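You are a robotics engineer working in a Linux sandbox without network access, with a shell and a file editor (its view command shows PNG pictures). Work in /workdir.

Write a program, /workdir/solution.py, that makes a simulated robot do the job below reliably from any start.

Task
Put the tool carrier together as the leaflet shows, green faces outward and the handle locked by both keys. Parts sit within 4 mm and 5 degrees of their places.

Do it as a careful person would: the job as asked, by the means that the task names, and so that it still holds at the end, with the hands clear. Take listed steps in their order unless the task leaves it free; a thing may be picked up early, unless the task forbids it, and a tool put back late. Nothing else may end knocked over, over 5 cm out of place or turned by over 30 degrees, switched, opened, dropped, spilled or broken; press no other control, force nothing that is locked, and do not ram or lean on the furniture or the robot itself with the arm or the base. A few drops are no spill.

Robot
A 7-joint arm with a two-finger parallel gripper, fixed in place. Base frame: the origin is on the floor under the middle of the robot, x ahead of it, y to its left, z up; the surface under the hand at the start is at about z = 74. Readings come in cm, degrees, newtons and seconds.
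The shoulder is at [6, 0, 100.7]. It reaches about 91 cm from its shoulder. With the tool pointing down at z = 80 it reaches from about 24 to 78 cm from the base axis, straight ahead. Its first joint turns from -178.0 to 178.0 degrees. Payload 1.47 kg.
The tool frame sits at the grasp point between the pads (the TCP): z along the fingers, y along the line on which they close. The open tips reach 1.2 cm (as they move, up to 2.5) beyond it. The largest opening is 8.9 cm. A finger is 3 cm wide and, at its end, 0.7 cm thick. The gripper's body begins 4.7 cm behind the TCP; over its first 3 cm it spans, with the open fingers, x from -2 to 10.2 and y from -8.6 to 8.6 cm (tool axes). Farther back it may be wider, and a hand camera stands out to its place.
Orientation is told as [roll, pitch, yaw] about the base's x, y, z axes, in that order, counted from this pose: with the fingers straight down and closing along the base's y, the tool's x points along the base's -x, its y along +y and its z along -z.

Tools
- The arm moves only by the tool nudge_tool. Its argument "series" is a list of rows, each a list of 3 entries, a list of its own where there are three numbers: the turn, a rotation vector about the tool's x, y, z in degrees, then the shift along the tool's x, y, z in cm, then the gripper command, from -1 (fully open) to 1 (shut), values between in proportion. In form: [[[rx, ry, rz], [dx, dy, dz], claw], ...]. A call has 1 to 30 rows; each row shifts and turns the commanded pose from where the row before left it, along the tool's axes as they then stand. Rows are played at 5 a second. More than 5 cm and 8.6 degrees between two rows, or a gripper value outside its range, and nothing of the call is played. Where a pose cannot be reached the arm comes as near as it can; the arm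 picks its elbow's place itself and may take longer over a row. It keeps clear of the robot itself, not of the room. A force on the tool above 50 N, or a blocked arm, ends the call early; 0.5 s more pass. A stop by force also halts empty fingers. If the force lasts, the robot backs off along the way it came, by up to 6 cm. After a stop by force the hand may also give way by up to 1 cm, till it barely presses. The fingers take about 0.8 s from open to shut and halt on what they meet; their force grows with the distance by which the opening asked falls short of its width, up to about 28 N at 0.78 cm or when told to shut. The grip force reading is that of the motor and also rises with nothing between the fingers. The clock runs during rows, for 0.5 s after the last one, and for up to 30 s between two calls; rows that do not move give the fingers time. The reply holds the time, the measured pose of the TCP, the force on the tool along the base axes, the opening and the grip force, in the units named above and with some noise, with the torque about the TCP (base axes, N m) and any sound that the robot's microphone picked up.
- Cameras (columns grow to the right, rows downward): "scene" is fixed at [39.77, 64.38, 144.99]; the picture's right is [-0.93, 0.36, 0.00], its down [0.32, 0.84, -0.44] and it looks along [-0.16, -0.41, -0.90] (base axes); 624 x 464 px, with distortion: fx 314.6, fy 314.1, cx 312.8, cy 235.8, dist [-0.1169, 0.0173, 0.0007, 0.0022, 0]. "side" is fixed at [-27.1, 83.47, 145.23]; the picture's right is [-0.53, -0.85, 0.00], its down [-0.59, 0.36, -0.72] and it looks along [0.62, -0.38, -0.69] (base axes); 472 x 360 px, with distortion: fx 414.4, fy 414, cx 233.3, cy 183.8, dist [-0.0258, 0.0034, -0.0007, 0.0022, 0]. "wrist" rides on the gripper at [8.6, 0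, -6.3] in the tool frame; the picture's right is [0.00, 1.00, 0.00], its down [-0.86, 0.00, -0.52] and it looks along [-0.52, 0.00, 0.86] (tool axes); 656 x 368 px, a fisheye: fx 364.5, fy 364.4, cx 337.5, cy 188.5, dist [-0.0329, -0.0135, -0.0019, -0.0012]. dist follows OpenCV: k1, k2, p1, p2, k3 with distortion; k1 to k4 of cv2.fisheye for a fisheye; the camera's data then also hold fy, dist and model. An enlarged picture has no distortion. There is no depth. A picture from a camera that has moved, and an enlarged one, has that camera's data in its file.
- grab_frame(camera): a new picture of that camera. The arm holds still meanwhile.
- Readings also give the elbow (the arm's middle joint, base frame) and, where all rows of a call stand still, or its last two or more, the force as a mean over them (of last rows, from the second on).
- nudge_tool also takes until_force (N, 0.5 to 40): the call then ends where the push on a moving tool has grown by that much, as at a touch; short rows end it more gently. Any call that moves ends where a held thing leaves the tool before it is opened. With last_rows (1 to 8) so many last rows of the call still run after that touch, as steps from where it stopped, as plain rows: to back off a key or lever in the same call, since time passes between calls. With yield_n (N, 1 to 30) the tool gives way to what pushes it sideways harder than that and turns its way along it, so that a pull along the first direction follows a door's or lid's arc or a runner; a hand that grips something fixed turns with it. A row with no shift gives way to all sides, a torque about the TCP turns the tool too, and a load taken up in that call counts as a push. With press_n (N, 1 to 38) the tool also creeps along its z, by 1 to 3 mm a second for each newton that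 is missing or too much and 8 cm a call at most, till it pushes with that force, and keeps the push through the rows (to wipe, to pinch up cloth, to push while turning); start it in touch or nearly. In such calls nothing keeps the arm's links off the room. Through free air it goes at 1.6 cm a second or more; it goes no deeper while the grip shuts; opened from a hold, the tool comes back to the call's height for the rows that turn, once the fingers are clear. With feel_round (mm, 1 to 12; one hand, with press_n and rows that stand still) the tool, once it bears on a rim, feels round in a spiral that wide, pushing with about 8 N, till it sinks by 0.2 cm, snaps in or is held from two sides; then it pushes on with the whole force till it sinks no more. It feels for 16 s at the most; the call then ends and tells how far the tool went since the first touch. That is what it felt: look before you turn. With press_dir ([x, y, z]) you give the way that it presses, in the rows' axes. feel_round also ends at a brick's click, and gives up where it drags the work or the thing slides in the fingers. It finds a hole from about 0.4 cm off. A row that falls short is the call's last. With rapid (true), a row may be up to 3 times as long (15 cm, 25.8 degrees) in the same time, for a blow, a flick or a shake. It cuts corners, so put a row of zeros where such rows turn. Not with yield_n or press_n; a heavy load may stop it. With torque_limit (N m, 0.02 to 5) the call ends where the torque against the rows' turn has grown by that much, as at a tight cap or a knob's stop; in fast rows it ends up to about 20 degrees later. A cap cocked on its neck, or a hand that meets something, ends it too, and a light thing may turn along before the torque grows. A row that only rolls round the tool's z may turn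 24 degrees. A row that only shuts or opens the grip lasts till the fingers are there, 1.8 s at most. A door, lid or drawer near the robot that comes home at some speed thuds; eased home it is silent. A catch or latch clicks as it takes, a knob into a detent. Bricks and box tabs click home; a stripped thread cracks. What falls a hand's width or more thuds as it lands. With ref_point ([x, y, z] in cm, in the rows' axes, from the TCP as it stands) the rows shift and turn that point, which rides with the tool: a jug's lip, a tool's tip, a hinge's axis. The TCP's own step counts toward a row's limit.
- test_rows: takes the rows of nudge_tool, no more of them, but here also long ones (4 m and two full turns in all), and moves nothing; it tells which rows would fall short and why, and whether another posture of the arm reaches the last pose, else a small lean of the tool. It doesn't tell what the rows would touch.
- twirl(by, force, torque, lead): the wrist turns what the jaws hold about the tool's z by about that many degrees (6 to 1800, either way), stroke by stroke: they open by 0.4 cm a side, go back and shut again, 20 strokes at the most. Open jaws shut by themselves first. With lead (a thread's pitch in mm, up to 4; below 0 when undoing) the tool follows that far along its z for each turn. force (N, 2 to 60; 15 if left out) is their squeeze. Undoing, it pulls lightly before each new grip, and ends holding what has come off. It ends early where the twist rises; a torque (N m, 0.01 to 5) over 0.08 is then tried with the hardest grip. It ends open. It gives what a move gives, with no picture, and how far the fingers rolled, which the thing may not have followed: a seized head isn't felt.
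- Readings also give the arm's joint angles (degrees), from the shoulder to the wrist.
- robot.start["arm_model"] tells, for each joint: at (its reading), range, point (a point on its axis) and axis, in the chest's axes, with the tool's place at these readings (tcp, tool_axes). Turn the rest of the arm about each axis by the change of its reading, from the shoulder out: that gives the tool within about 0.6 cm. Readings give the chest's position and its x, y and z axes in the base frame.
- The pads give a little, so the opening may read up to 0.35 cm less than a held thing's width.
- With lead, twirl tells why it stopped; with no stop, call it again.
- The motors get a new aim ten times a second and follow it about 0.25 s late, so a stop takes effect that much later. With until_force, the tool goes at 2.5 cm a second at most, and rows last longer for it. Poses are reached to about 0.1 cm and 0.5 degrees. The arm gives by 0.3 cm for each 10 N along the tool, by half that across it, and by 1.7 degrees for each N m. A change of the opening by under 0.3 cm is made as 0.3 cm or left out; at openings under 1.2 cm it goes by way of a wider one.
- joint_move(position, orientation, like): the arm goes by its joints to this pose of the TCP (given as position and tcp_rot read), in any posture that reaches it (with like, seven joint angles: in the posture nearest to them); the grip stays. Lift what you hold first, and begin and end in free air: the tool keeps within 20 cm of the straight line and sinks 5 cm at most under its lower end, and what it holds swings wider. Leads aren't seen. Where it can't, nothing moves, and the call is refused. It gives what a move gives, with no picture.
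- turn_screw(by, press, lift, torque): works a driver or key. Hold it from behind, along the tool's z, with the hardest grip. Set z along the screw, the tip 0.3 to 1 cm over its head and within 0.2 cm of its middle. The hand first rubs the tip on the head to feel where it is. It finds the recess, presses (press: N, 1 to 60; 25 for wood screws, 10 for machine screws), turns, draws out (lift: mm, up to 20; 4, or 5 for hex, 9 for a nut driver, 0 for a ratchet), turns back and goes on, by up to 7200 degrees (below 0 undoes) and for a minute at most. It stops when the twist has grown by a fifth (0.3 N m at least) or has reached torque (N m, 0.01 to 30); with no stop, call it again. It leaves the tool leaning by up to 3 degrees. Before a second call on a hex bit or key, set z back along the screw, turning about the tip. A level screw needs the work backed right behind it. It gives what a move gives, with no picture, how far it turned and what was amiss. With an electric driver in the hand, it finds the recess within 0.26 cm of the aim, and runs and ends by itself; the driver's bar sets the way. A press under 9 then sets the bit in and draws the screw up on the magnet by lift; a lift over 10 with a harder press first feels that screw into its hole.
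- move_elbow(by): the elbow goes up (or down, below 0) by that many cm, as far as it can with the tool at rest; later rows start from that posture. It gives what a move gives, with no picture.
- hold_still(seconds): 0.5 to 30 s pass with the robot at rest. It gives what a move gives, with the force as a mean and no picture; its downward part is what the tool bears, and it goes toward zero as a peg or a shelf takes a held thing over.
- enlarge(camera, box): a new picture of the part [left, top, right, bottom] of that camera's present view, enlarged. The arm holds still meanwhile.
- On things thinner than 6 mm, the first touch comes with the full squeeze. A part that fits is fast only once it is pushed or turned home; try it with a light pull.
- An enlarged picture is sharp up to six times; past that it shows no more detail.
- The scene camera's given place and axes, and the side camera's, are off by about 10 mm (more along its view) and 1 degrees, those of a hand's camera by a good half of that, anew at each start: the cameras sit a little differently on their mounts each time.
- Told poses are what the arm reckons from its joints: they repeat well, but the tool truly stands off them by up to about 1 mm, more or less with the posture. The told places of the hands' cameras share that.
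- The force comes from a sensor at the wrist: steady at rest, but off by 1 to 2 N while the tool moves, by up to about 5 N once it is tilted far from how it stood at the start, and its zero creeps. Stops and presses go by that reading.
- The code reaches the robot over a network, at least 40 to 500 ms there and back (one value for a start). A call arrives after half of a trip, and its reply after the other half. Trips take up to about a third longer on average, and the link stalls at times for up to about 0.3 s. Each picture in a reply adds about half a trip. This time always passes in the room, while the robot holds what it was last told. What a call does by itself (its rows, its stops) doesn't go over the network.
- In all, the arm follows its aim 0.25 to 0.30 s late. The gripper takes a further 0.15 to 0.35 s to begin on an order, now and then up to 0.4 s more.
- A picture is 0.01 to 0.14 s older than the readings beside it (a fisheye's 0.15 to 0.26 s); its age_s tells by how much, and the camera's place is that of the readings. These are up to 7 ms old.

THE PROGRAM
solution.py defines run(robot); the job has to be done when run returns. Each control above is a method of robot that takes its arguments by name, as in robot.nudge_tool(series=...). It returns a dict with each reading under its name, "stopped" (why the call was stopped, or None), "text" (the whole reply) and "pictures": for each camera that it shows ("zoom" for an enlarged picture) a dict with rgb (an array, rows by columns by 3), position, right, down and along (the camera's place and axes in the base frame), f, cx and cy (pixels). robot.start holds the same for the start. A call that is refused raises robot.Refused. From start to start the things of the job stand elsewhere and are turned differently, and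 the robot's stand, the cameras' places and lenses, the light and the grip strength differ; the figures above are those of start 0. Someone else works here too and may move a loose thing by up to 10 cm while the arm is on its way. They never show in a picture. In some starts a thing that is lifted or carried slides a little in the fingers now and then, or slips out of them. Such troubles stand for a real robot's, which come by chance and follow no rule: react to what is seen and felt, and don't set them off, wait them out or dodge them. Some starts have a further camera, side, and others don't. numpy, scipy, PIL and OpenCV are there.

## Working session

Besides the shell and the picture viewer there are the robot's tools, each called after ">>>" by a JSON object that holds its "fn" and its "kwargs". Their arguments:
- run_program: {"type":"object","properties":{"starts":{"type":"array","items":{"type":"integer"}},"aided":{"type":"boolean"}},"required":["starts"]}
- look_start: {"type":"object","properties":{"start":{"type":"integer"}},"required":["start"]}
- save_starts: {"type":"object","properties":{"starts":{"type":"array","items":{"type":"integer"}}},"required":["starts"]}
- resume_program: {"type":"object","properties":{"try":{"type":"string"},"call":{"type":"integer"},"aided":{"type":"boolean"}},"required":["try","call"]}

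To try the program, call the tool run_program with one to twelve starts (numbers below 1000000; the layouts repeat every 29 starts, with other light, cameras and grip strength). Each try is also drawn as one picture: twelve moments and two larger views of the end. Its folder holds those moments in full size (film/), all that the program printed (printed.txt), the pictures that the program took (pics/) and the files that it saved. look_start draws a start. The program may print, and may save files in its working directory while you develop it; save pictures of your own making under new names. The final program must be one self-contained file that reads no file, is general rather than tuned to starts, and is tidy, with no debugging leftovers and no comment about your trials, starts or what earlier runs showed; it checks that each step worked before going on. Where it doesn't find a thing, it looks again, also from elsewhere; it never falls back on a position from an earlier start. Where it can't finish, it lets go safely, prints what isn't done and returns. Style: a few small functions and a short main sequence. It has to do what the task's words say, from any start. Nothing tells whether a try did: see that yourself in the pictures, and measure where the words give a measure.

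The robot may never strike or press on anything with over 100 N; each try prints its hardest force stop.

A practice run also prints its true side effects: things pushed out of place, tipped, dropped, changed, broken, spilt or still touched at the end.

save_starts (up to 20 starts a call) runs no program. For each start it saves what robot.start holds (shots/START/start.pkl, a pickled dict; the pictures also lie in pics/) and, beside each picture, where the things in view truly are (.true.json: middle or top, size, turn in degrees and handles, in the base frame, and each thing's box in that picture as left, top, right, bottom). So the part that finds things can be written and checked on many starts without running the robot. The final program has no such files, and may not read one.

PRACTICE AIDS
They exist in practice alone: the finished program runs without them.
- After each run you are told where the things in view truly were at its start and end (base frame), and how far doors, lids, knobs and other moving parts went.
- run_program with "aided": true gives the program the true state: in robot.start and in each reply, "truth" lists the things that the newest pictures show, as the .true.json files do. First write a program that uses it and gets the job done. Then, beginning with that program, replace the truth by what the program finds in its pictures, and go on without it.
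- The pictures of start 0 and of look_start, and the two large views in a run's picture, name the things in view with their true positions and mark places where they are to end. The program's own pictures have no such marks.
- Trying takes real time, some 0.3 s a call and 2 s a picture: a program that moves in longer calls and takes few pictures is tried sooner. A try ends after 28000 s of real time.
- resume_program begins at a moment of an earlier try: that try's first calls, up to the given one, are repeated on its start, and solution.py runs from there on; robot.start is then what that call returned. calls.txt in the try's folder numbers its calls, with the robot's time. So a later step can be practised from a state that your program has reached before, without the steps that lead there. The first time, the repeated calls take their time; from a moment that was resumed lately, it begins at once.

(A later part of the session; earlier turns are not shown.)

```bash
cd /workdir; cat src/40_see.py
```

```text
# ---------------------------------------------------------------- seeing

ON_TABLE = np.array([1, 1, 0.02, 0.05, 0.05, 5.0])
HALF_VIEW = 29.0
CELL = 0.4
GRID = np.stack(np.meshgrid(np.arange(288) * CELL - 20, np.arange(400) * CELL - 60, indexing="ij"), -1)


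def ramp(x, low, high):
    return np.clip((x - low) / (high - low), 0, 1)


def sample(image, pixels):
    """The image's values at the pixels; 0 outside of it."""
    flat = pixels.reshape(-1, 2).astype(np.float32)
    grid = np.resize(flat, (len(flat) // 1024 + 1, 1024, 2))
    values = cv2.remap(image, grid, None, cv2.INTER_LINEAR).reshape(-1, *image.shape[2:])
    return values[:len(flat)].reshape(*pixels.shape[:-1], *image.shape[2:])


class View:
    """A wrist picture with the camera's pose."""

    def __init__(self, picture, opening, mount):
        self.rgb, self.focus = picture["rgb"], picture["f"]
        self.centre = np.array([picture["cx"], picture["cy"]])
        axes = Rotation.from_matrix(np.stack([picture[k] for k in ("right", "down", "along")], 1))
        self.told = shift(*picture["position"]) @ turn(*axes.as_rotvec(degrees=True))
        self.tool = self.told @ inv(CAMERA)
        self.opening = opening
        rays = (np.indices(self.rgb.shape[:2])[::-1].transpose(1, 2, 0) - self.centre) / self.focus
        self.framed = abs(unit(rays)[..., 1] * np.arctan(norm(rays, axis=2))) < np.radians(HALF_VIEW)
        self.smooth = cv2.GaussianBlur(np.sqrt(self.rgb.astype(np.float32)), (0, 0), 0.7)
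        self.set_mount(mount)
        self.colours = self.colour_maps()

    def set_mount(self, mount):
        self.pose = self.told @ mount
        self.clear = self.framed.astype(np.float32)
        self.blank(gripper(round(self.opening, 1)).pieces[:8], self.tool, 0.1)

    def blank(self, pieces, pose, margin):
        """Leaves out what these convex pieces cover."""
        for piece in pieces:
            grown = piece + margin * np.sign(piece - piece.mean(0))
            outline = np.clip(self.pixels(apply(pose, grown)), -5000, 5000).astype(np.int32)
            cv2.fillConvexPoly(self.clear, cv2.convexHull(outline), 0)

    def pixels(self, points):
        seen = apply(inv(self.pose), points)
        return seen[..., :2] / np.maximum(seen[..., 2:], 0.1) * self.focus + self.centre

    def colour_maps(self):
        """How much each pixel looks like wood, green paint, red wood, or any colour but grey."""
        r, g, b = np.log(self.smooth.transpose(2, 0, 1) ** 2 + 4)
        red, yellow = r - g, g - b
        grey = (np.hypot(red, yellow) < 0.25) & (self.clear > 0)
        if grey.mean() > 0.05:
            red, yellow = red - np.median(red[grey]), yellow - np.median(yellow[grey])
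        tint = ramp(np.hypot(red, yellow), 0.15, 0.33)
        hue = np.degrees(np.arctan2(yellow, red))
        wood = ramp(hue, 42, 52) * ramp(hue, 115, 100)
        green = ramp(hue % 360, 100, 115) * ramp(hue % 360, 230, 200)
        return np.dstack([wood, green, ramp(hue, 58, 48) * ramp(hue, 10, 25), np.ones_like(hue)]) * tint[..., None]

    def unhidden(self, points, parts):
        """Which points lie in the picture, behind neither a finger nor a part."""
        pixels = self.pixels(points)
        shown = (sample(self.clear, pixels) > 0.99) & (abs(pixels - 327.5).max(1) < 322)
        for part in parts:
            outline = self.pixels(apply(part.pose, part.shape.corners))
            near = shown & (pixels > outline.min(0)).all(1) & (pixels < outline.max(0)).all(1)
            if near.any():
                back = inv(part.pose)
                shown[near] = ~part.shape.hides(apply(back, points[near]), apply(back, self.pose[:3, 3]))
        return shown


class Trace:
    """The edges that a part should show in a view, and the contrast found across them."""

    def __init__(self, part, view, others, reach):
        index = np.arange(0, len(part.shape.edges), int(np.clip(norm(part.middle() - view.pose[:3, 3]) / 9, 1, 4)))
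        rows = part.shape.edges[index]
        sight = unit(apply(inv(part.pose), view.pose[:3, 3]) - rows[:, 0])
        facing = np.einsum("nkj,nj->nk", rows[:, 2:], sight)
        rim = facing.prod(1) < 0
        flatness = abs((rows[:, 2] * rows[:, 3]).sum(1))
        keep = (facing.max(1) > 0) & (rim | (flatness < 0.75)) & (norm(np.cross(rows[:, 1], sight), axis=1) > 0.25)
        keep[keep] = view.unhidden(apply(part.pose, rows[keep, 0]), [part] + [p for p in others if p is not part])
        rows, sight, self.rim, sharp = rows[keep], sight[keep], rim[keep], flatness[keep] < 0.5
        self.index, self.count = index[keep], len(rows)
        if not self.count:
            return
        out = unit(np.cross(rows[:, 1], sight))
        out *= np.sign((out * (rows[:, 2] + rows[:, 3])).sum(1, keepdims=True) + 1e-9)
        cut = abs(np.einsum("nkj,nj->nk", rows[:, 2:], out)).min(1) * part.shape.bevel * self.rim * sharp
        points = rows[:, 0] - cut[:, None] * out
        self.pixels = view.pixels(apply(part.pose, points))
        way = unit(view.pixels(apply(part.pose, points + 0.01 * rows[:, 1])) - self.pixels)
        self.across = across = way[:, ::-1] * [1, -1]
        self.part, self.view, self.points = part, view, apply(part.pose, points)
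        seen = apply(inv(view.pose), self.points)
        self.scale = view.focus / seen[:, 2]
        pull = np.c_[across, -(across * seen[:, :2]).sum(1) / seen[:, 2]] * self.scale[:, None]
        self.pull = pull @ view.pose[:3, :3].T
        self.reach = np.maximum(reach * self.scale, 2.5)
        self.offsets = np.arange(-np.ceil(self.reach.max()) - 2, np.ceil(self.reach.max()) + 2.1)
        strip = self.pixels[:, None] + across[:, None] * self.offsets[:, None]
        slope = np.gradient(sum(sample(view.smooth, strip + k * way[:, None]) for k in (-2, 0, 2)) / 3, axis=1)
        self.contrast = norm(slope - 0.55 * slope.mean(2, keepdims=True), axis=2)
        self.contrast *= abs(strip - 327.5).max(2) < 324

    def slopes(self, frame):
        """How many pixels each edge point moves as the part shifts and turns in this frame."""
        pull = self.pull @ frame[:3, :3]
        return np.c_[pull, np.radians(np.cross(apply(inv(frame), self.points), pull))]

    def support(self, frame, moves):
        """For each small move of the part, how much contrast its edges would lie on."""
        wide = ndimage.maximum_filter1d(self.contrast, 1 + 2 * int(np.median(self.reach) / 12 + 0.5), axis=1)
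        index = np.clip(np.rint(self.slopes(frame) @ moves.T - self.offsets[0]), 0, len(self.offsets) - 1).astype(int)
        return (0.5 + 0.5 * self.rim) @ np.take_along_axis(ramp(wide, 0.05, 0.4), index, 1)

    def nearest(self):
        """Distance in pixels to the likeliest edge in the picture, and its weight."""
        before, here, after = self.contrast[:, :-2], self.contrast[:, 1:-1], self.contrast[:, 2:]
        far = abs(self.offsets[1:-1]) / self.reach[:, None]
        score = np.minimum(here, 0.8) * np.exp(-1.4 * far ** 2) * ((here >= before) & (here > after) & (far <= 1))
        best = np.arange(self.count), score.argmax(1)
        bend = np.minimum(before[best] - 2 * here[best] + after[best], -1e-6)
        offset = self.offsets[1:-1][best[1]] + np.clip(0.5 * (before[best] - after[best]) / bend, -0.5, 0.5)
        return offset, ramp(here[best], 0.06, 0.3) * (score[best] > 0) * (0.4 + 0.6 * self.rim)

    def hits(self):
        """How well each point lies on an edge in the picture."""
        offset, weight = self.nearest()
        return weight * (abs(offset) < 0.8 + 0.05 * self.scale)


def traces(part, views, others, reach):
    return [t for t in (Trace(part, view, others, reach) for view in views) if t.count > 5]


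def displace(parts, frame, move):
    for part in parts:
        part.pose = frame @ twist(move) @ inv(frame) @ part.pose


def snap(parts, frame, spans, views, others):
    """Moves parts together to the best of a grid of poses; spans gives the range of each freedom of the frame."""
    moves = np.array(list(product(*[np.linspace(-s, s, 17) if s else [0] for s in spans])))
    reach = max(spans[:3]) + np.radians(max(spans[3:])) * parts[0].shape.size.max() / 2
    support = sum(t.support(frame, moves) for part in parts for t in traces(part, views, others, reach))
    displace(parts, frame, moves[np.argmax(support - 1e-6 * norm(moves, axis=1))])


def weights(trace, offset, weight):
    noise = 0.4 + 0.025 * trace.scale
    return weight / (1 + (offset / np.maximum(trace.reach / 4, noise)) ** 2) / noise ** 2 / 10


def settle(groups, views, others, reaches=(0.3, 0.18, 0.12)):
    """Fits poses to the edges nearby. A group holds parts that move as one, a frame, and the slack in that frame."""
    slack = np.concatenate([group[2] for group in groups])
    moved = np.zeros(len(slack))
    for reach in reaches:
        found = [(np.hstack([t.slopes(frame) * (part in parts) for parts, frame, _ in groups]), t, *t.nearest())
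                 for part in {p for group in groups for p in group[0]} for t in traces(part, views, others, reach)]
        move = np.zeros(len(slack))
        for _ in range(4):
            stiffness, force = np.diag(slack ** -2.0), -moved / slack ** 2
            for slopes, trace, offset, weight in found:
                weighted = slopes.T * weights(trace, offset - slopes @ move, weight)
                stiffness, force = stiffness + weighted @ slopes, force + weighted @ offset
            move = np.linalg.solve(stiffness, force)
        moved += move
        for (parts, frame, _), v in zip(groups, move.reshape(-1, 6)):
            displace(parts, frame, v)


def evidence(parts, views, others):
    """For each edge point in view: where it lies across its edge, how well it is borne out, and how much it counts."""
    return {(k, t.view, i): row for k, part in enumerate(parts) for t in traces(part, views, others, 0.2)
            for i, *row in zip(t.index, t.pixels, t.across, t.hits(), 0.4 + 0.6 * t.rim)}


def refit(parts, frame, slack, spans, views, others, drift=0.0, odds=2.0):
    """Fits parts that move as one. A farther pose, sought about the drift, must beat the near one by these odds."""
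    moved = [part.at(shift(z=drift) @ part.pose) for part in parts]
    scene = [part for part in others if part not in parts] + moved
    for share in (1, 0.3):
        snap(moved, frame, np.multiply(spans, share), views, scene)
    settle([(moved, frame, np.maximum(slack, np.divide(spans, 3)))], views, scene, (0.18, 0.12, 0.12))
    settle([(parts, frame, slack)], views, others)
    here, there = evidence(parts, views, others), evidence(moved, views, scene)
    alike = {p for p in here.keys() & there.keys() if abs((here[p][0] - there[p][0]) @ here[p][1]) < 2}
    (near, a), (far, b) = (np.sum([rows[p][2:] for p in rows.keys() - alike] + [[4, 8]], 0) for rows in (here, there))
    note("   refit", parts[0].name, near, a, far, b, untwist(inv(frame) @ moved[0].pose @ inv(parts[0].pose) @ frame), "TAKEN" * int(far / b > odds * near / a))
    if far / b > odds * near / a:
        for part, copy in zip(parts, moved):
            part.pose = copy.pose


def likeness(part, views, others):
    """From 0 to 1: how well the pictures show the part's edges and, where there is no glare, its colours."""
    points, hues = apply(part.pose, part.shape.skin[:, 0]), []
    for view in views:
        shown = view.unhidden(points, [part] + [p for p in others if p is not part])
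        pixels = view.pixels(points[shown])
        colours = sample(view.colours, pixels)[np.arange(shown.sum()), part.shape.skin_colours[shown]]
        hues += list(np.maximum(colours, 0.7 * (sample(view.smooth, pixels).max(1) > 15)))
    edges = traces(part, views, others, 0.2)
    share = sum(t.hits().sum() for t in edges) / (30 + sum((0.4 + 0.6 * t.rim).sum() for t in edges))
    return share * min(1.0, 1.5 * np.mean(hues + [0.0]))


@lru_cache(24)
def top_map(views, height):
    """Seen from above at this height: where all views show which colour, their lines, and how many see it."""
    points = np.dstack([GRID, np.full(GRID.shape[:2], TABLE + height)]).astype(np.float32)
    colours, lines, count = np.zeros((*GRID.shape[:2], 4), np.float32), 0, 0
    least = np.full((2, *GRID.shape[:2]), 2, np.float32)
    for view in views:
        pixels = view.pixels(points)
        shown = sample(view.clear, pixels) > 0.99
        here = sample(view.colours, pixels) * shown[..., None]
        along_x, along_y = np.gradient(sample(view.smooth, pixels), axis=(0, 1))
        doubled = -((along_x + 1j * along_y) ** 2).sum(2)
        lines = lines + shown * doubled / (abs(doubled) + 0.5)
        colours, count = colours + here, count + shown
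        tint = np.where(shown, here[..., ANY], 2)
        least = np.minimum(least, [tint, np.maximum(least[0], tint)])
    filled = np.where(count > 2, 0.6 * least[0] + 0.4 * least[1], np.where(count > 0, least[0], 0.5))
    return filled[..., None] * colours / np.maximum(colours[..., ANY:], 0.5), lines / np.maximum(count, 2), count


def stencils(shape, rest, views):
    """Pairs of a map from above and of weighted points that should lie on it where the shape is."""
    steps = np.arange(-36, 37) * CELL
    for height in (0.7, 5.5, 10.5):
        points = np.stack(np.meshgrid(steps, steps, [height], indexing="ij"), -1).reshape(-1, 3)
        cut = shape.distances(apply(inv(rest), points)).min(1) < 0
        if cut.sum() > 20:
            ring = abs(ndimage.distance_transform_edt(~cut.reshape(len(steps), -1)).ravel() * CELL - 1.1) < 0.5
            colours = top_map(views, height)[0]
            tinted = np.minimum(colours[..., sorted(set(shape.colours))].sum(2), colours[..., ANY])
            yield tinted, points, 0.2 * (cut / cut.sum() - ring / ring.sum())
    points, ways = apply(rest, shape.edges[::4, 0]), shape.edges[::4, 1] @ rest[:3, :3].T
    heights = points[:, 2].round(1)
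    weights = (abs(ways[:, 2]) < 0.1) * np.where(heights > 0.1, 1, 0.5)
    for height in sorted(set(heights), key=lambda h: -weights[heights == h].sum())[:4]:
        yield (top_map(views, height)[1], points,
               weights * (heights == height) / weights.sum() * (ways[:, 0] - 1j * ways[:, 1]) ** 2)


def likely_poses(shape, rest, views, allowed):
    """The poses on the table at which the shape matches the maps from above, the best first."""
    yaws = np.arange(0, 360 if shape in LOPSIDED else 180, 3)
    size = GRID.shape[:2]
    sheets = [(fft.fft2(image.astype(np.complex64)), points[weights != 0], weights[weights != 0])
              for image, points, weights in stencils(shape, rest, views)]
    scores = []
    for yaw in yaws:
        total = 0
        for spectrum, points, weights in sheets:
            kernel = np.zeros(size, np.complex64)
            phase = np.exp(-2j * np.radians(yaw)) if np.iscomplexobj(weights) else 1
            np.add.at(kernel, tuple(np.rint(-apply(turn(z=yaw), points)[:, :2] / CELL).astype(int).T), weights * phase)
            total = total + spectrum * fft.fft2(kernel)
        scores.append(fft.ifft2(total).real * allowed)
    scores = np.array(scores)
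    peaks = np.argwhere((scores == ndimage.maximum_filter(scores, 5, mode="wrap")) & (scores > 0.4 * scores.max()))
    peaks = sorted(peaks, key=lambda p: -scores[tuple(p)])[:200]
    return [shift(*GRID[i, j], TABLE) @ turn(z=yaws[k]) @ rest for k, i, j in peaks]


def facing_views(part, views, count=5):
    """The views that show most of the part, nearest their middle."""
    points = part.cloud()[::10]
    return sorted(views, key=lambda v: norm(v.pixels(part.middle()) - v.centre) / v.focus
                  - 2 * v.unhidden(points, []).mean())[:count]


def detect(shape, count, views, known, allowed, rest=np.eye(4)):
    """Up to count parts of this shape that the views show, apart from the known ones."""
    rated, sure = [], []
    for pose in likely_poses(shape, rest, views, allowed):
        part = Part(NAMES[shape], shape, pose)
        if len(sure) == count or len(rated) > 10 * count or any(overlap(part, other, 0.15) for other in known + sure):
            continue
        near = facing_views(part, views)
        snap([part], pose @ inv(rest), [0.8, 0.8, 0, 0, 0, 50 / shape.size[0]], near, known + sure)
        settle([([part], pose @ inv(rest), ON_TABLE)], near, known + sure)
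        rated.append((likeness(part, near, known + sure), part))
        if rated[-1][0] > 0.72 and not any(overlap(part, other) for other in known + sure):
            sure.append(part)
    found = []
    for score, part in sorted(rated, key=lambda r: -r[0]):
        if score > 0.55 and len(found) < count and not any(overlap(part, other) for other in known + found):
            found.append(part)
    note("detect", NAMES[shape], [round(r[0], 2) for r in rated])
    return found


def overlap(a, b, share=0.03):
    inside = b.shape.distances(apply(inv(b.pose), a.cloud())).min(1) < -0.05
    return inside.mean() > share or norm(a.middle() - b.middle()) < 1.5


def matched_rays(views):
    """Pairs of views, and of directions in their cameras, that show the same spot."""
    sift, spots, pairs = cv2.SIFT_create(1500, contrastThreshold=0.02), [], []
    for view in views:
        mask = cv2.erode(view.clear.astype(np.uint8), np.ones((41, 41), np.uint8))
        points, marks = sift.detectAndCompute(cv2.cvtColor(view.rgb, cv2.COLOR_RGB2GRAY), mask)
        pixels = np.reshape([p.pt for p in points], (-1, 2)) - 0.25
        spots.append((unit(np.c_[(pixels - view.centre) / view.focus, np.ones(len(pixels))]), marks))
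    for (i, (a, marks_a)), (j, (b, marks_b)) in combinations(enumerate(spots), 2):
        if len(a) > 2 and len(b) > 2 and 5 < norm(views[i].pose[:3, 3] - views[j].pose[:3, 3]) < 55:
            pairs += [(i, j, a[m.queryIdx], b[m.trainIdx]) for m, second in cv2.BFMatcher().knnMatch(marks_a, marks_b, 2)
                      if m.distance < 0.7 * second.distance]
    return [np.array(column) for column in zip(*pairs)]


def triangulate(views, mount, i, j, a, b):
    """The spots where matched rays meet, and by what angle they miss each other."""
    poses = np.array([view.told @ mount for view in views])
    a, b = np.einsum("nij,nj->ni", poses[i, :3, :3], a), np.einsum("nij,nj->ni", poses[j, :3, :3], b)
    base, normal = poses[j, :3, 3] - poses[i, :3, 3], np.cross(a, b)
    depth = (np.cross(base, b) * normal).sum(1) / (normal ** 2).sum(1)
    miss = (base * normal).sum(1) / np.hypot(norm(np.cross(base, a), axis=1), norm(np.cross(base, b), axis=1))
    return poses[i, :3, 3] + depth[:, None] * a, np.degrees(miss)


def mount_from_spots(views):
    """How the camera sits on the hand, from spots seen twice; also those spots."""
    rays, mount = matched_rays(views), np.zeros(6)
    for scale in (1.0, 0.3, 0.08):
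        def misses(v):
            return np.r_[triangulate(views, twist(v), *rays)[1], 0.05 * v]
        mount = least_squares(misses, mount, loss="cauchy", f_scale=scale).x
    spots, miss = triangulate(views, twist(mount), *rays)
    return twist(mount), spots[abs(miss) < 0.12]


def mount_from_edges(views, parts, mount):
    """Refines the camera's seat together with the poses of the parts on the table."""
    for reach in (0.3, 0.2, 0.15, 0.12):
        size = 6 + 6 * len(parts)
        stiffness, force = np.diag(np.r_[[4.0] * 6, np.tile(ON_TABLE ** -2.0 * [1, 1, 100, 100, 100, 1], len(parts))]), np.zeros(size)
        for k, part in enumerate(parts):
            index = np.r_[:6, 6 + 6 * k:12 + 6 * k]
            for trace in traces(part, views, parts, reach):
                offset, weight = trace.nearest()
                slopes = np.c_[-trace.slopes(trace.view.pose), trace.slopes(part.pose)]
                weighted = slopes.T * weights(trace, offset, weight)
                stiffness[np.ix_(index, index)] += weighted @ slopes
                force[index] += weighted @ offset
        moves = np.linalg.solve(stiffness, force).reshape(-1, 6)
        mount = mount @ twist(moves[0])
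        for view in views:
            view.set_mount(mount)
        for part, move in zip(parts, moves[1:]):
            part.pose = part.pose @ twist(move)
    return mount


def surroundings(views, parts, spots):
    """Points on the things that are not of the kit, and how far each cell lies inside the bare table."""
    seen, tinted = 0, 0
    for view in views:
        for part in parts:
            view.blank(part.shape.pieces, part.pose, 0.4)
        pixels = view.pixels(np.dstack([GRID, np.full(GRID.shape[:2], TABLE)]))
        shown = sample(view.clear, pixels) > 0.99
        seen, tinted = seen + shown, tinted + shown * sample(view.colours[..., ANY], pixels)
    top_map.cache_clear()
    colours, _, count = top_map(views, 1.4)
    low = ndimage.binary_opening((colours[..., ANY] > 0.6) & (count > 1), np.ones((2, 2)))
    low = GRID[low & ~ndimage.binary_erosion(low, iterations=2) & (norm(GRID - SHOULDER[:2], axis=2) < 85)]
    low = thinned(np.c_[low, np.full(len(low), TABLE + 2.0)], 0.8)
    spots = thinned(spots[(spots[:, 2] > TABLE + 3) & (spots[:, 2] < TABLE + 32)], 0.7)
    spots = spots[cKDTree(clouds(parts)).query(spots)[0] > 2]
    spots = spots[cKDTree(spots).query(spots, 3)[0][:, 2] < 6]
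    spread = np.array([(x, y, z) for x, y in ((2, 0), (-2, 0), (0, 2), (0, -2)) for z in range(2, -30, -2)])
    tall = (spots[:, None] + spread).reshape(-1, 3)
    tall = thinned(tall[tall[:, 2] > TABLE], 2.0)
    bare = (tinted < 0.4 * seen) & (distance_map(tall) > 4) | (distance_map(clouds(parts)) < 1.5)
    bare = ndimage.binary_closing(bare, np.ones((3, 3)))
    return np.vstack([low, tall]), ndimage.distance_transform_edt(bare & (norm(GRID - SHOULDER[:2], axis=2) > 24)) * CELL


def thinned(points, spacing):
    return points[np.unique(np.floor(points / spacing), axis=0, return_index=True)[1]]


def confirmed(part, views, others):
    """Fits a part's pose on its level, and tells whether the views show it there."""
    near = facing_views(part, views)
    settle([([part], shift(*part.middle()), ON_TABLE)], near, others)
    note("  confirm", part.name, likeness(part, near, others))
    return likeness(part, near, others) > 0.5


def stand_contents(stand):
    return [Part(NAMES[shape], shape, stand.pose @ seat) for shape, seat in IN_STAND]


def find_kit(views, parts):
    """Adds to the known parts those of the kit that the views show."""
    radius = norm(GRID - SHOULDER[:2], axis=2)
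    allowed = (top_map(views, 0.7)[2] > 1) & (radius > 24) & (radius < 88)
    for shape, count in KIT.items():
        count -= sum(part.shape is shape for part in parts)
        if count and shape is STAND:
            for full in detect(FULL_STAND, 1, views, parts, allowed):
                parts += [Part("stand", STAND, full.pose)] + stand_contents(full)
        elif count and shape in (DIVIDER, KEY):
            seats = [p for stand in parts if stand.shape is STAND for p in stand_contents(stand) if p.shape is shape]
            parts += [p for p in seats if not any(gap(p.pose, q.pose)[0] < 1 for q in parts if q.shape is shape)
                      and confirmed(p, views, parts)][:count]
        elif count:
            parts += detect(shape, count, views, parts, allowed)
    return parts
```

```bash
cd /workdir; cat src/50_plan.py; cat src/hooks_dev.py
```

```text
# ---------------------------------------------------------------- planning

ROOM = 0.3
SAME, REVERSED = turn(), turn(z=180)

# The leaflet's steps: the part, and its place in the carrier's frame.
STEPS = ([("end", shift(9.3 * s) @ turn(z=90 * s)) for s in (-1, 1)]
         + [("slat", shift(0, y, 1.2)) for y in (0, -3.05, 3.05)]
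         + [("side", shift(0, -5.235)), ("side", shift(0, 5.235) @ REVERSED)]
         + [("divider", shift(x, 0, 2.6) @ turn(z=90)) for x in (-3.4, 3.4)]
         + [("bit holder", shift(0, 0, 5.2)), ("handle bar", shift(0, 0, 11.7))]
         + [("key", shift(x, 0, 10.65) @ turn(z=90)) for x in (-10.46, 10.46)])

# Per shape: its thickness, the height of the finger tips on it, and the offsets and pitches to choose from.
GRIPS = {END: (1.4, 11.0, [0], [0, 10, 20, 30, 40, -10, -20]),
         SLAT: (3.0, 0.3, [-4.65], [-11]),
         SIDE: (1.2, 3.6, [0, 1, -1, 5.5, -5.5], [10, 0, 20, 30, -10]),
         DIVIDER: (0.8, 1.65, [-2.0, -2.4, 2.0, 2.4], [25, 30, 35, -25, -30]),
         HOLDER: (2.4, 0.25, [-0.8, -0.5, -1.2], [10, 5, 15, 20]),
         BAR: (1.8, 0.25, [-2.7], [40, 45, 30, 20, 10, 0]),
         KEY: (0.8, 4.5, [0], [0, 8, -8])}
# How far the bar is from its place when it sets out, and when it balances in the first end.
SLIDE, BALANCE = 23.6, 9.3


def grips(shape, tips=None):
    """Rows of a cost and a tool pose in the part's frame."""
    width, low, offsets, pitches = GRIPS[shape]
    for offset, pitch, flip in product(offsets, pitches, (SAME, REVERSED)):
        height = (tips or low) + 1.55 * abs(np.sin(np.radians(pitch)))
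        yield (0.02 * abs(offset - offsets[0]) + (0.03 if shape is BAR else 0.004) * abs(pitch - pitches[0]),
               shift(z=height) @ flip @ DOWN @ shift(offset) @ turn(y=pitch) @ shift(z=-tip_depth(width)))


def by_tail(grip):
    """The bar's second grip: farther back, where it stays outside of the end, and deeper."""
    return shift(9.2 * np.sign(grip[0, 3]), 0, -0.35 - 1.55 * abs(grip[2, 0])) @ grip


def clearance(solid, pose, points):
    near = points[abs(points - apply(pose, solid.middle)).max(1) < solid.size.max() / 2 + 6]
    return solid.distances(apply(inv(pose), near)).min(initial=5.0)


def hand_room(tool, width, points):
    """How far the hand and the wrist stay from the points."""
    wrist = norm(points - wrist_joint(tool), axis=1).min(initial=11.0) - 6
    return min(wrist, clearance(gripper(round(width, 1)), tool, points))


def strain(tool, width, points, wanted):
    """0 for a tool pose with all the room it wants; 10 or more for one that will not do."""
    spare = spare_reach(tool)
    if spare < 0.4 or abs(polar(tool)[3]) > 166:
        return 20.0
    room = hand_room(tool, width, points)
    return 10.0 * (room < 0.08) + max(0, 1 - room / wanted) + 0.3 * max(0, 1 - spare / 4)


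def leaned(tool, angle):
    return tool @ shift(z=1) @ turn(x=angle) @ shift(z=-1)


def best_grip(part, place, points, tips=None):
    """The cost, grip, opening, lean and turn of the place that suit both ends of a move best."""
    width, options = GRIPS[part.shape][0], []
    for cost, grip in grips(part.shape, tips):
        leans = (0, 4, -4, 8, -8) if spare_reach(part.pose @ grip) < 1 else (0,)
        taking = min((strain(leaned(part.pose @ grip, lean), width + extra, points, 2.0) + 0.1 * (2 - extra)
                      + 0.05 * abs(lean), width + extra, lean) for extra in (2.0, 0.9) for lean in leans)
        for flip in (SAME,) if part.shape in LOPSIDED or taking[0] > 10 else (SAME, REVERSED):
            tools = [grip]
            if part.shape is BAR:
                tools = [shift(SLIDE * np.sign(grip[0, 3])) @ grip, by_tail(grip)]
            putting = sum(strain(place @ flip @ tool, width + 0.5, points, 0.7) for tool in tools)
            options.append((cost + taking[0] + putting, grip, *taking[1:], flip))
    return min(options, key=lambda option: option[0])


def within_reach(tool):
    """The pose, drawn towards the shoulder as far as the arm needs it."""
    inward = shift(*0.5 * unit((SHOULDER - tool[:3, 3]) * [1, 1, 0]))
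    while spare_reach(tool) < 0.4 and polar(tool)[1] > 45:
        tool = inward @ tool
    return tool


def route(start, goal, width, points, held=None):
    """Legs that go up, round and down, as low as is safe."""
    options = []
    for rise in range(0, 30, 3):
        height = max(start[2, 3], goal[2, 3]) + rise
        a, b = (within_reach(shift(z=height - T[2, 3]) @ T) for T in (start, goal))
        legs = [line(start, a), sweep(a, b), line(b, goal)]
        room = min(hand_room(tool, width, points) for tool in legs[1])
        if held:
            room = min([room] + [clearance(held.shape, tool @ inv(start) @ held.pose, points) for tool in legs[1]])
        options.append((min(room, 1.5) - 0.01 * rise, legs))
        if room > 1.5:
            break
    return max(options, key=lambda option: option[0])[1]


def distance_map(points):
    """How far each cell of the table lies from the nearest point."""
    cells = np.rint((points[:, :2] - GRID[0, 0]) / CELL).astype(int)
    free = np.ones(GRID.shape[:2], bool)
    free[tuple(cells[((cells >= 0) & (cells < free.shape)).all(1)].T)] = False
    return ndimage.distance_transform_edt(free) * CELL


def table_spots(length, width):
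    """Poses all over the table in front of the arm, and the cells that a rectangle covers at each."""
    poses = np.array([around(bearing, radius, TABLE) @ turn(z=yaw) for radius in np.arange(32, 64, 1.5)
                      for bearing in np.arange(-50, 95, 85 / radius) for yaw in range(0, 180, 10)])
    area = np.array(list(product(np.linspace(-0.5, 0.5, 13) * length, np.linspace(-0.5, 0.5, 8) * width, [0], [1])))
    cells = np.rint(((poses[:, :2] @ area.T).transpose(0, 2, 1) - GRID[0, 0]) / CELL).astype(np.int16)
    return poses, (cells[..., 0], cells[..., 1])


def clouds(parts, *more):
    return np.vstack([part.cloud() for part in parts] + list(more))


def end_order(site, parts, clutter):
    """The cost of the best way to stand the ends up at the site, which end goes first, and the site turned to suit."""
    options = []
    for ends, flip in product(permutations([p for p in parts if p.shape is END]), (SAME, REVERSED)):
        rest = [p for p in parts if p.shape is not END]
        first, second = (end.at(site @ flip @ place) for end, (_, place) in zip(ends, STEPS))
        cost = 10 * (clearance(END, first.pose, ends[1].cloud()) < 1)
        cost += best_grip(ends[0], first.pose, clouds(rest + [ends[1]], clutter))[0]
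        cost += best_grip(ends[1], second.pose, clouds(rest + [first], clutter))[0]
        options.append((cost, ends[0], site @ flip))
    return min(options, key=lambda option: option[0])


def later_cost(site, parts, clutter):
    """How awkward the remaining parts are to fetch once the ends stand at the site."""
    ends = [Part("end", END, site @ place) for _, place in STEPS[:2]]
    cost = 0
    for part in parts:
        places = [place for name, place in STEPS if name == part.name]
        if places and part.shape is not END:
            others = [p for p in parts if p is not part and p.shape is not END and ORDER[p.name] >= ORDER[part.name]]
            cost += min(best_grip(part, site @ place, clouds(ends + others, clutter))[0] for place in places[:1])
    return cost


ORDER = {name: k for k, (name, _) in enumerate(STEPS + [("stand", None)])}


def in_the_way(site, parts):
    """The parts that lie on the table where the carrier is to stand."""
    return [p for p in parts if p.shape in (SLAT, HOLDER, SIDE, BAR) and p.pose[2, 3] < TABLE + 0.4
            and (abs(apply(inv(site), p.cloud())[:, :2]) < [12.2, 7.6]).all(1).any()]


def choose_site(parts, clutter, bare):
    """Where to build: on bare table, with room round it and for the bar, and few parts to clear away."""
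    poses, cells = table_spots(22.8, 13.6)
    fixed = distance_map(clouds([p for p in parts if p.shape not in (END, SLAT, HOLDER)]))[cells].min(1)
    edge = bare[cells].min(1)
    cost = 100.0 * (np.minimum(fixed, edge) < 1.2) + 2 * ramp(fixed, 6, 1) + 1.5 * ramp(edge, 5, 1)
    for part in parts:
        if part.shape in (SLAT, HOLDER):
            apart = distance_map(part.cloud())[cells].min(1)
            cost += np.where(apart < 1.2, 2.0, ramp(apart, 4, 1))
    outward = poses[:, :2, 3] - SHOULDER[:2]
    cost += 0.03 * abs(norm(outward, axis=1) - 48) + 4 * ramp(abs((unit(outward) * poses[:, :2, 0]).sum(1)), 0.4, 1)
    options = []
    for k in np.argsort(cost)[:3000]:
        if len(options) > 7 or options and cost[k] + 5 > min(option[0] for option in options):
            break
        if all(gap(poses[k], option[1])[0] + gap(poses[k], option[1])[1] / 5 > 5 for option in options):
            left = [p for p in parts if p not in in_the_way(poses[k], parts)]
            options.append((cost[k] + later_cost(poses[k], left, clutter), poses[k], left))
            note("site", cost[k], options[-1][0], poses[k][:2, 3], heading(poses[k][:, 0]), len(parts) - len(left))
    ranked = [(total, *end_order(site, left, clutter)) for total, site, left in sorted(options, key=lambda o: o[0])[:3]]
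    note("ends", [(round(r[0], 1), round(r[1], 1)) for r in ranked])
    return min(ranked, key=lambda r: r[0] + r[1])[2:]


def choose_parking(part, site, parts, clutter, bare):
    """A free spot for a part that is in the way."""
    poses, cells = table_spots(*part.shape.size[:2])
    others = [p for p in parts if p is not part]
    carrier = apply(site, np.array(list(product(range(-12, 13), range(-7, 8), range(0, 16, 3))), float))
    room = np.minimum(distance_map(clouds(others, carrier)), bare - 1)[cells].min(1)
    cost = 10 * ramp(room, 5, 0) + 0.04 * norm(poses[:, :3, 3] - part.middle(), axis=1)
    points = clouds(others, clutter, carrier)
    return min(poses[np.argsort(cost)[:12]], key=lambda pose: min(
        strain(pose @ grip, GRIPS[part.shape][0] + 2, points, 2.0) for _, grip in grips(part.shape)))


import pickle, time, traceback, os
SHAPES = dict(END=END, SLAT=SLAT, SIDE=SIDE, DIVIDER=DIVIDER, HOLDER=HOLDER, BAR=BAR, KEY=KEY, STAND=STAND)
class Enough(Exception): pass
class Counted:
    def __init__(s, robot): s.r, s.calls, s.pics, s.start, s.log, s.Refused, s.truth = robot, 0, 0, robot.start, [], robot.Refused, []
    def __getattr__(s, k):
        def f(**a):
            rep = getattr(s.r, k)(**a); s.calls += 1
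            s.log.append((k, a, {x: y for x, y in rep.items() if x != 'pictures'}))
            if rep.get('truth'): s.truth = rep['truth']
            if rep.get('stopped'): note('   STOP', s.calls, rep['stopped'][:90])
            if 'sound' in rep['text'] or 'hear' in rep['text']: note('   SOUND', s.calls, rep['text'][-200:])
            return rep
        return f
def dump(bench):
    ix = lambda p: None if p is None else bench.parts.index(p)
    return dict(mount=bench.mount, parts=[(p.name, [k for k, v in SHAPES.items() if v is p.shape][0], p.pose) for p in bench.parts],
                built=[ix(p) for p in bench.built], site=bench.site, held=ix(bench.held), in_hand=bench.in_hand, grip=bench.grip,
                taken_from=bench.taken_from, as_taken=bench.as_taken, width=bench.arm.width, calls=bench.arm.robot.calls, tool=bench.arm.pose)
def load(bench, d):
    bench.parts = [Part(n, SHAPES[k], T) for n, k, T in d['parts']]
    bench.built = [bench.parts[k] for k in d['built']]
    bench.held = None if d['held'] is None else bench.parts[d['held']]
    for k in ('mount', 'site', 'in_hand', 'clutter', 'bare', 'grip', 'taken_from', 'as_taken'): setattr(bench, k, d.get(k))
    bench.arm.width = d['width']; bench.arm.robot.calls = d['calls'] - 1
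N, LAST = [0, 0, 0], []
def pack(v): return dict(jpg=cv2.imencode('.jpg', v.rgb, [1, 97, cv2.IMWRITE_JPEG_SAMPLING_FACTOR, 0x111111])[1], f=v.focus, c=v.centre, told=v.told, opening=v.opening)
def keep_view(bench, v): LAST[:] = LAST[-1:] + [(v, dump(bench))]
def keep_tour(bench, views):
    N[1] += 1; note('tour', N[1], 'call', bench.arm.robot.calls)
    pickle.dump(dict(dump(bench), views=[pack(v) for v in views]), open('tour%d.pkl' % N[1], 'wb'))
def flush(): open('log.txt', 'w').write('\n'.join(LOG) + '\n')
def snapshot(bench, what):
    v, pre = LAST[-1]; N[0] += 1
    LOG[-1] += ' #%d' % N[0]
    truth = bench.arm.robot.truth
    if what == 'measure' and truth:
        h = bench.held; t = min(truth, key=lambda t: norm(h.middle() - t['centre']))
        c = h.cloud(); R = turn(z=heading(h.pose[:, 0]))[:3, :3]
        note('   truth', t['name'], (t['centre'] - h.middle()) @ R, 'tilt', t['tilt'], 'z', np.array(t['foot_top_z']) - [c[:, 2].min(), c[:, 2].max()])
    flush()
    pickle.dump(dict(dump(bench), what=what, pre=pre, truth=truth, other=pack(LAST[0][0]) if what == 'inspect' else None, **pack(v)), open('snap%03d.pkl' % N[0], 'wb'))
def note_inspect(bench, views, before):
    for k, (p, b) in enumerate(zip(bench.built, before)):
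        place = carrier_frame(bench) @ STEPS[k][1]
        off = min((untwist(inv(place) @ p.pose @ f) for f in (SAME, REVERSED)), key=lambda v: abs(v[5]))
        note('  inspect' if k == len(before) - 1 else '   also', p.name, likeness(p, views, bench.parts), 'moved', untwist(inv(b) @ p.pose), 'off', off)
def save(bench, tag=None):
    tag = tag or len(bench.built)
    pickle.dump(dict(dump(bench), clutter=bench.clutter, bare=bench.bare), open('state%s.pkl' % tag, 'wb'))
    note('== state', tag, 'call', bench.arm.robot.calls, 'time', bench.arm.reply['time'], 'cpu', round(time.process_time()))
    if tag == UNTIL: raise Enough()
def troubled(bench, trouble):
    N[2] += 1; note('TROUBLE', len(bench.built), str(trouble)[:80]); save(bench, 'T%d' % N[2]); flush()
    if N[2] >= MAX_TROUBLES: raise Enough()
real_stock, real_run = take_stock, run
def take_stock(bench, stagger):
    global RESUME
    if RESUME:
        tag = RESUME[1]; load(bench, pickle.load(open('/workdir/runs/%s/state%s.pkl' % RESUME, 'rb'))); RESUME = None
        if isinstance(tag, int): return
        free_hand(bench)
    real_stock(bench, stagger)
def run(robot):
    robot = Counted(robot)
    try: real_run(robot)
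    except Enough: pass
    except Exception:
        note(traceback.format_exc()[-900:]); print(LOG[-1][-150:])
    flush(); pickle.dump(robot.log, open('calls.pkl', 'wb'))
```

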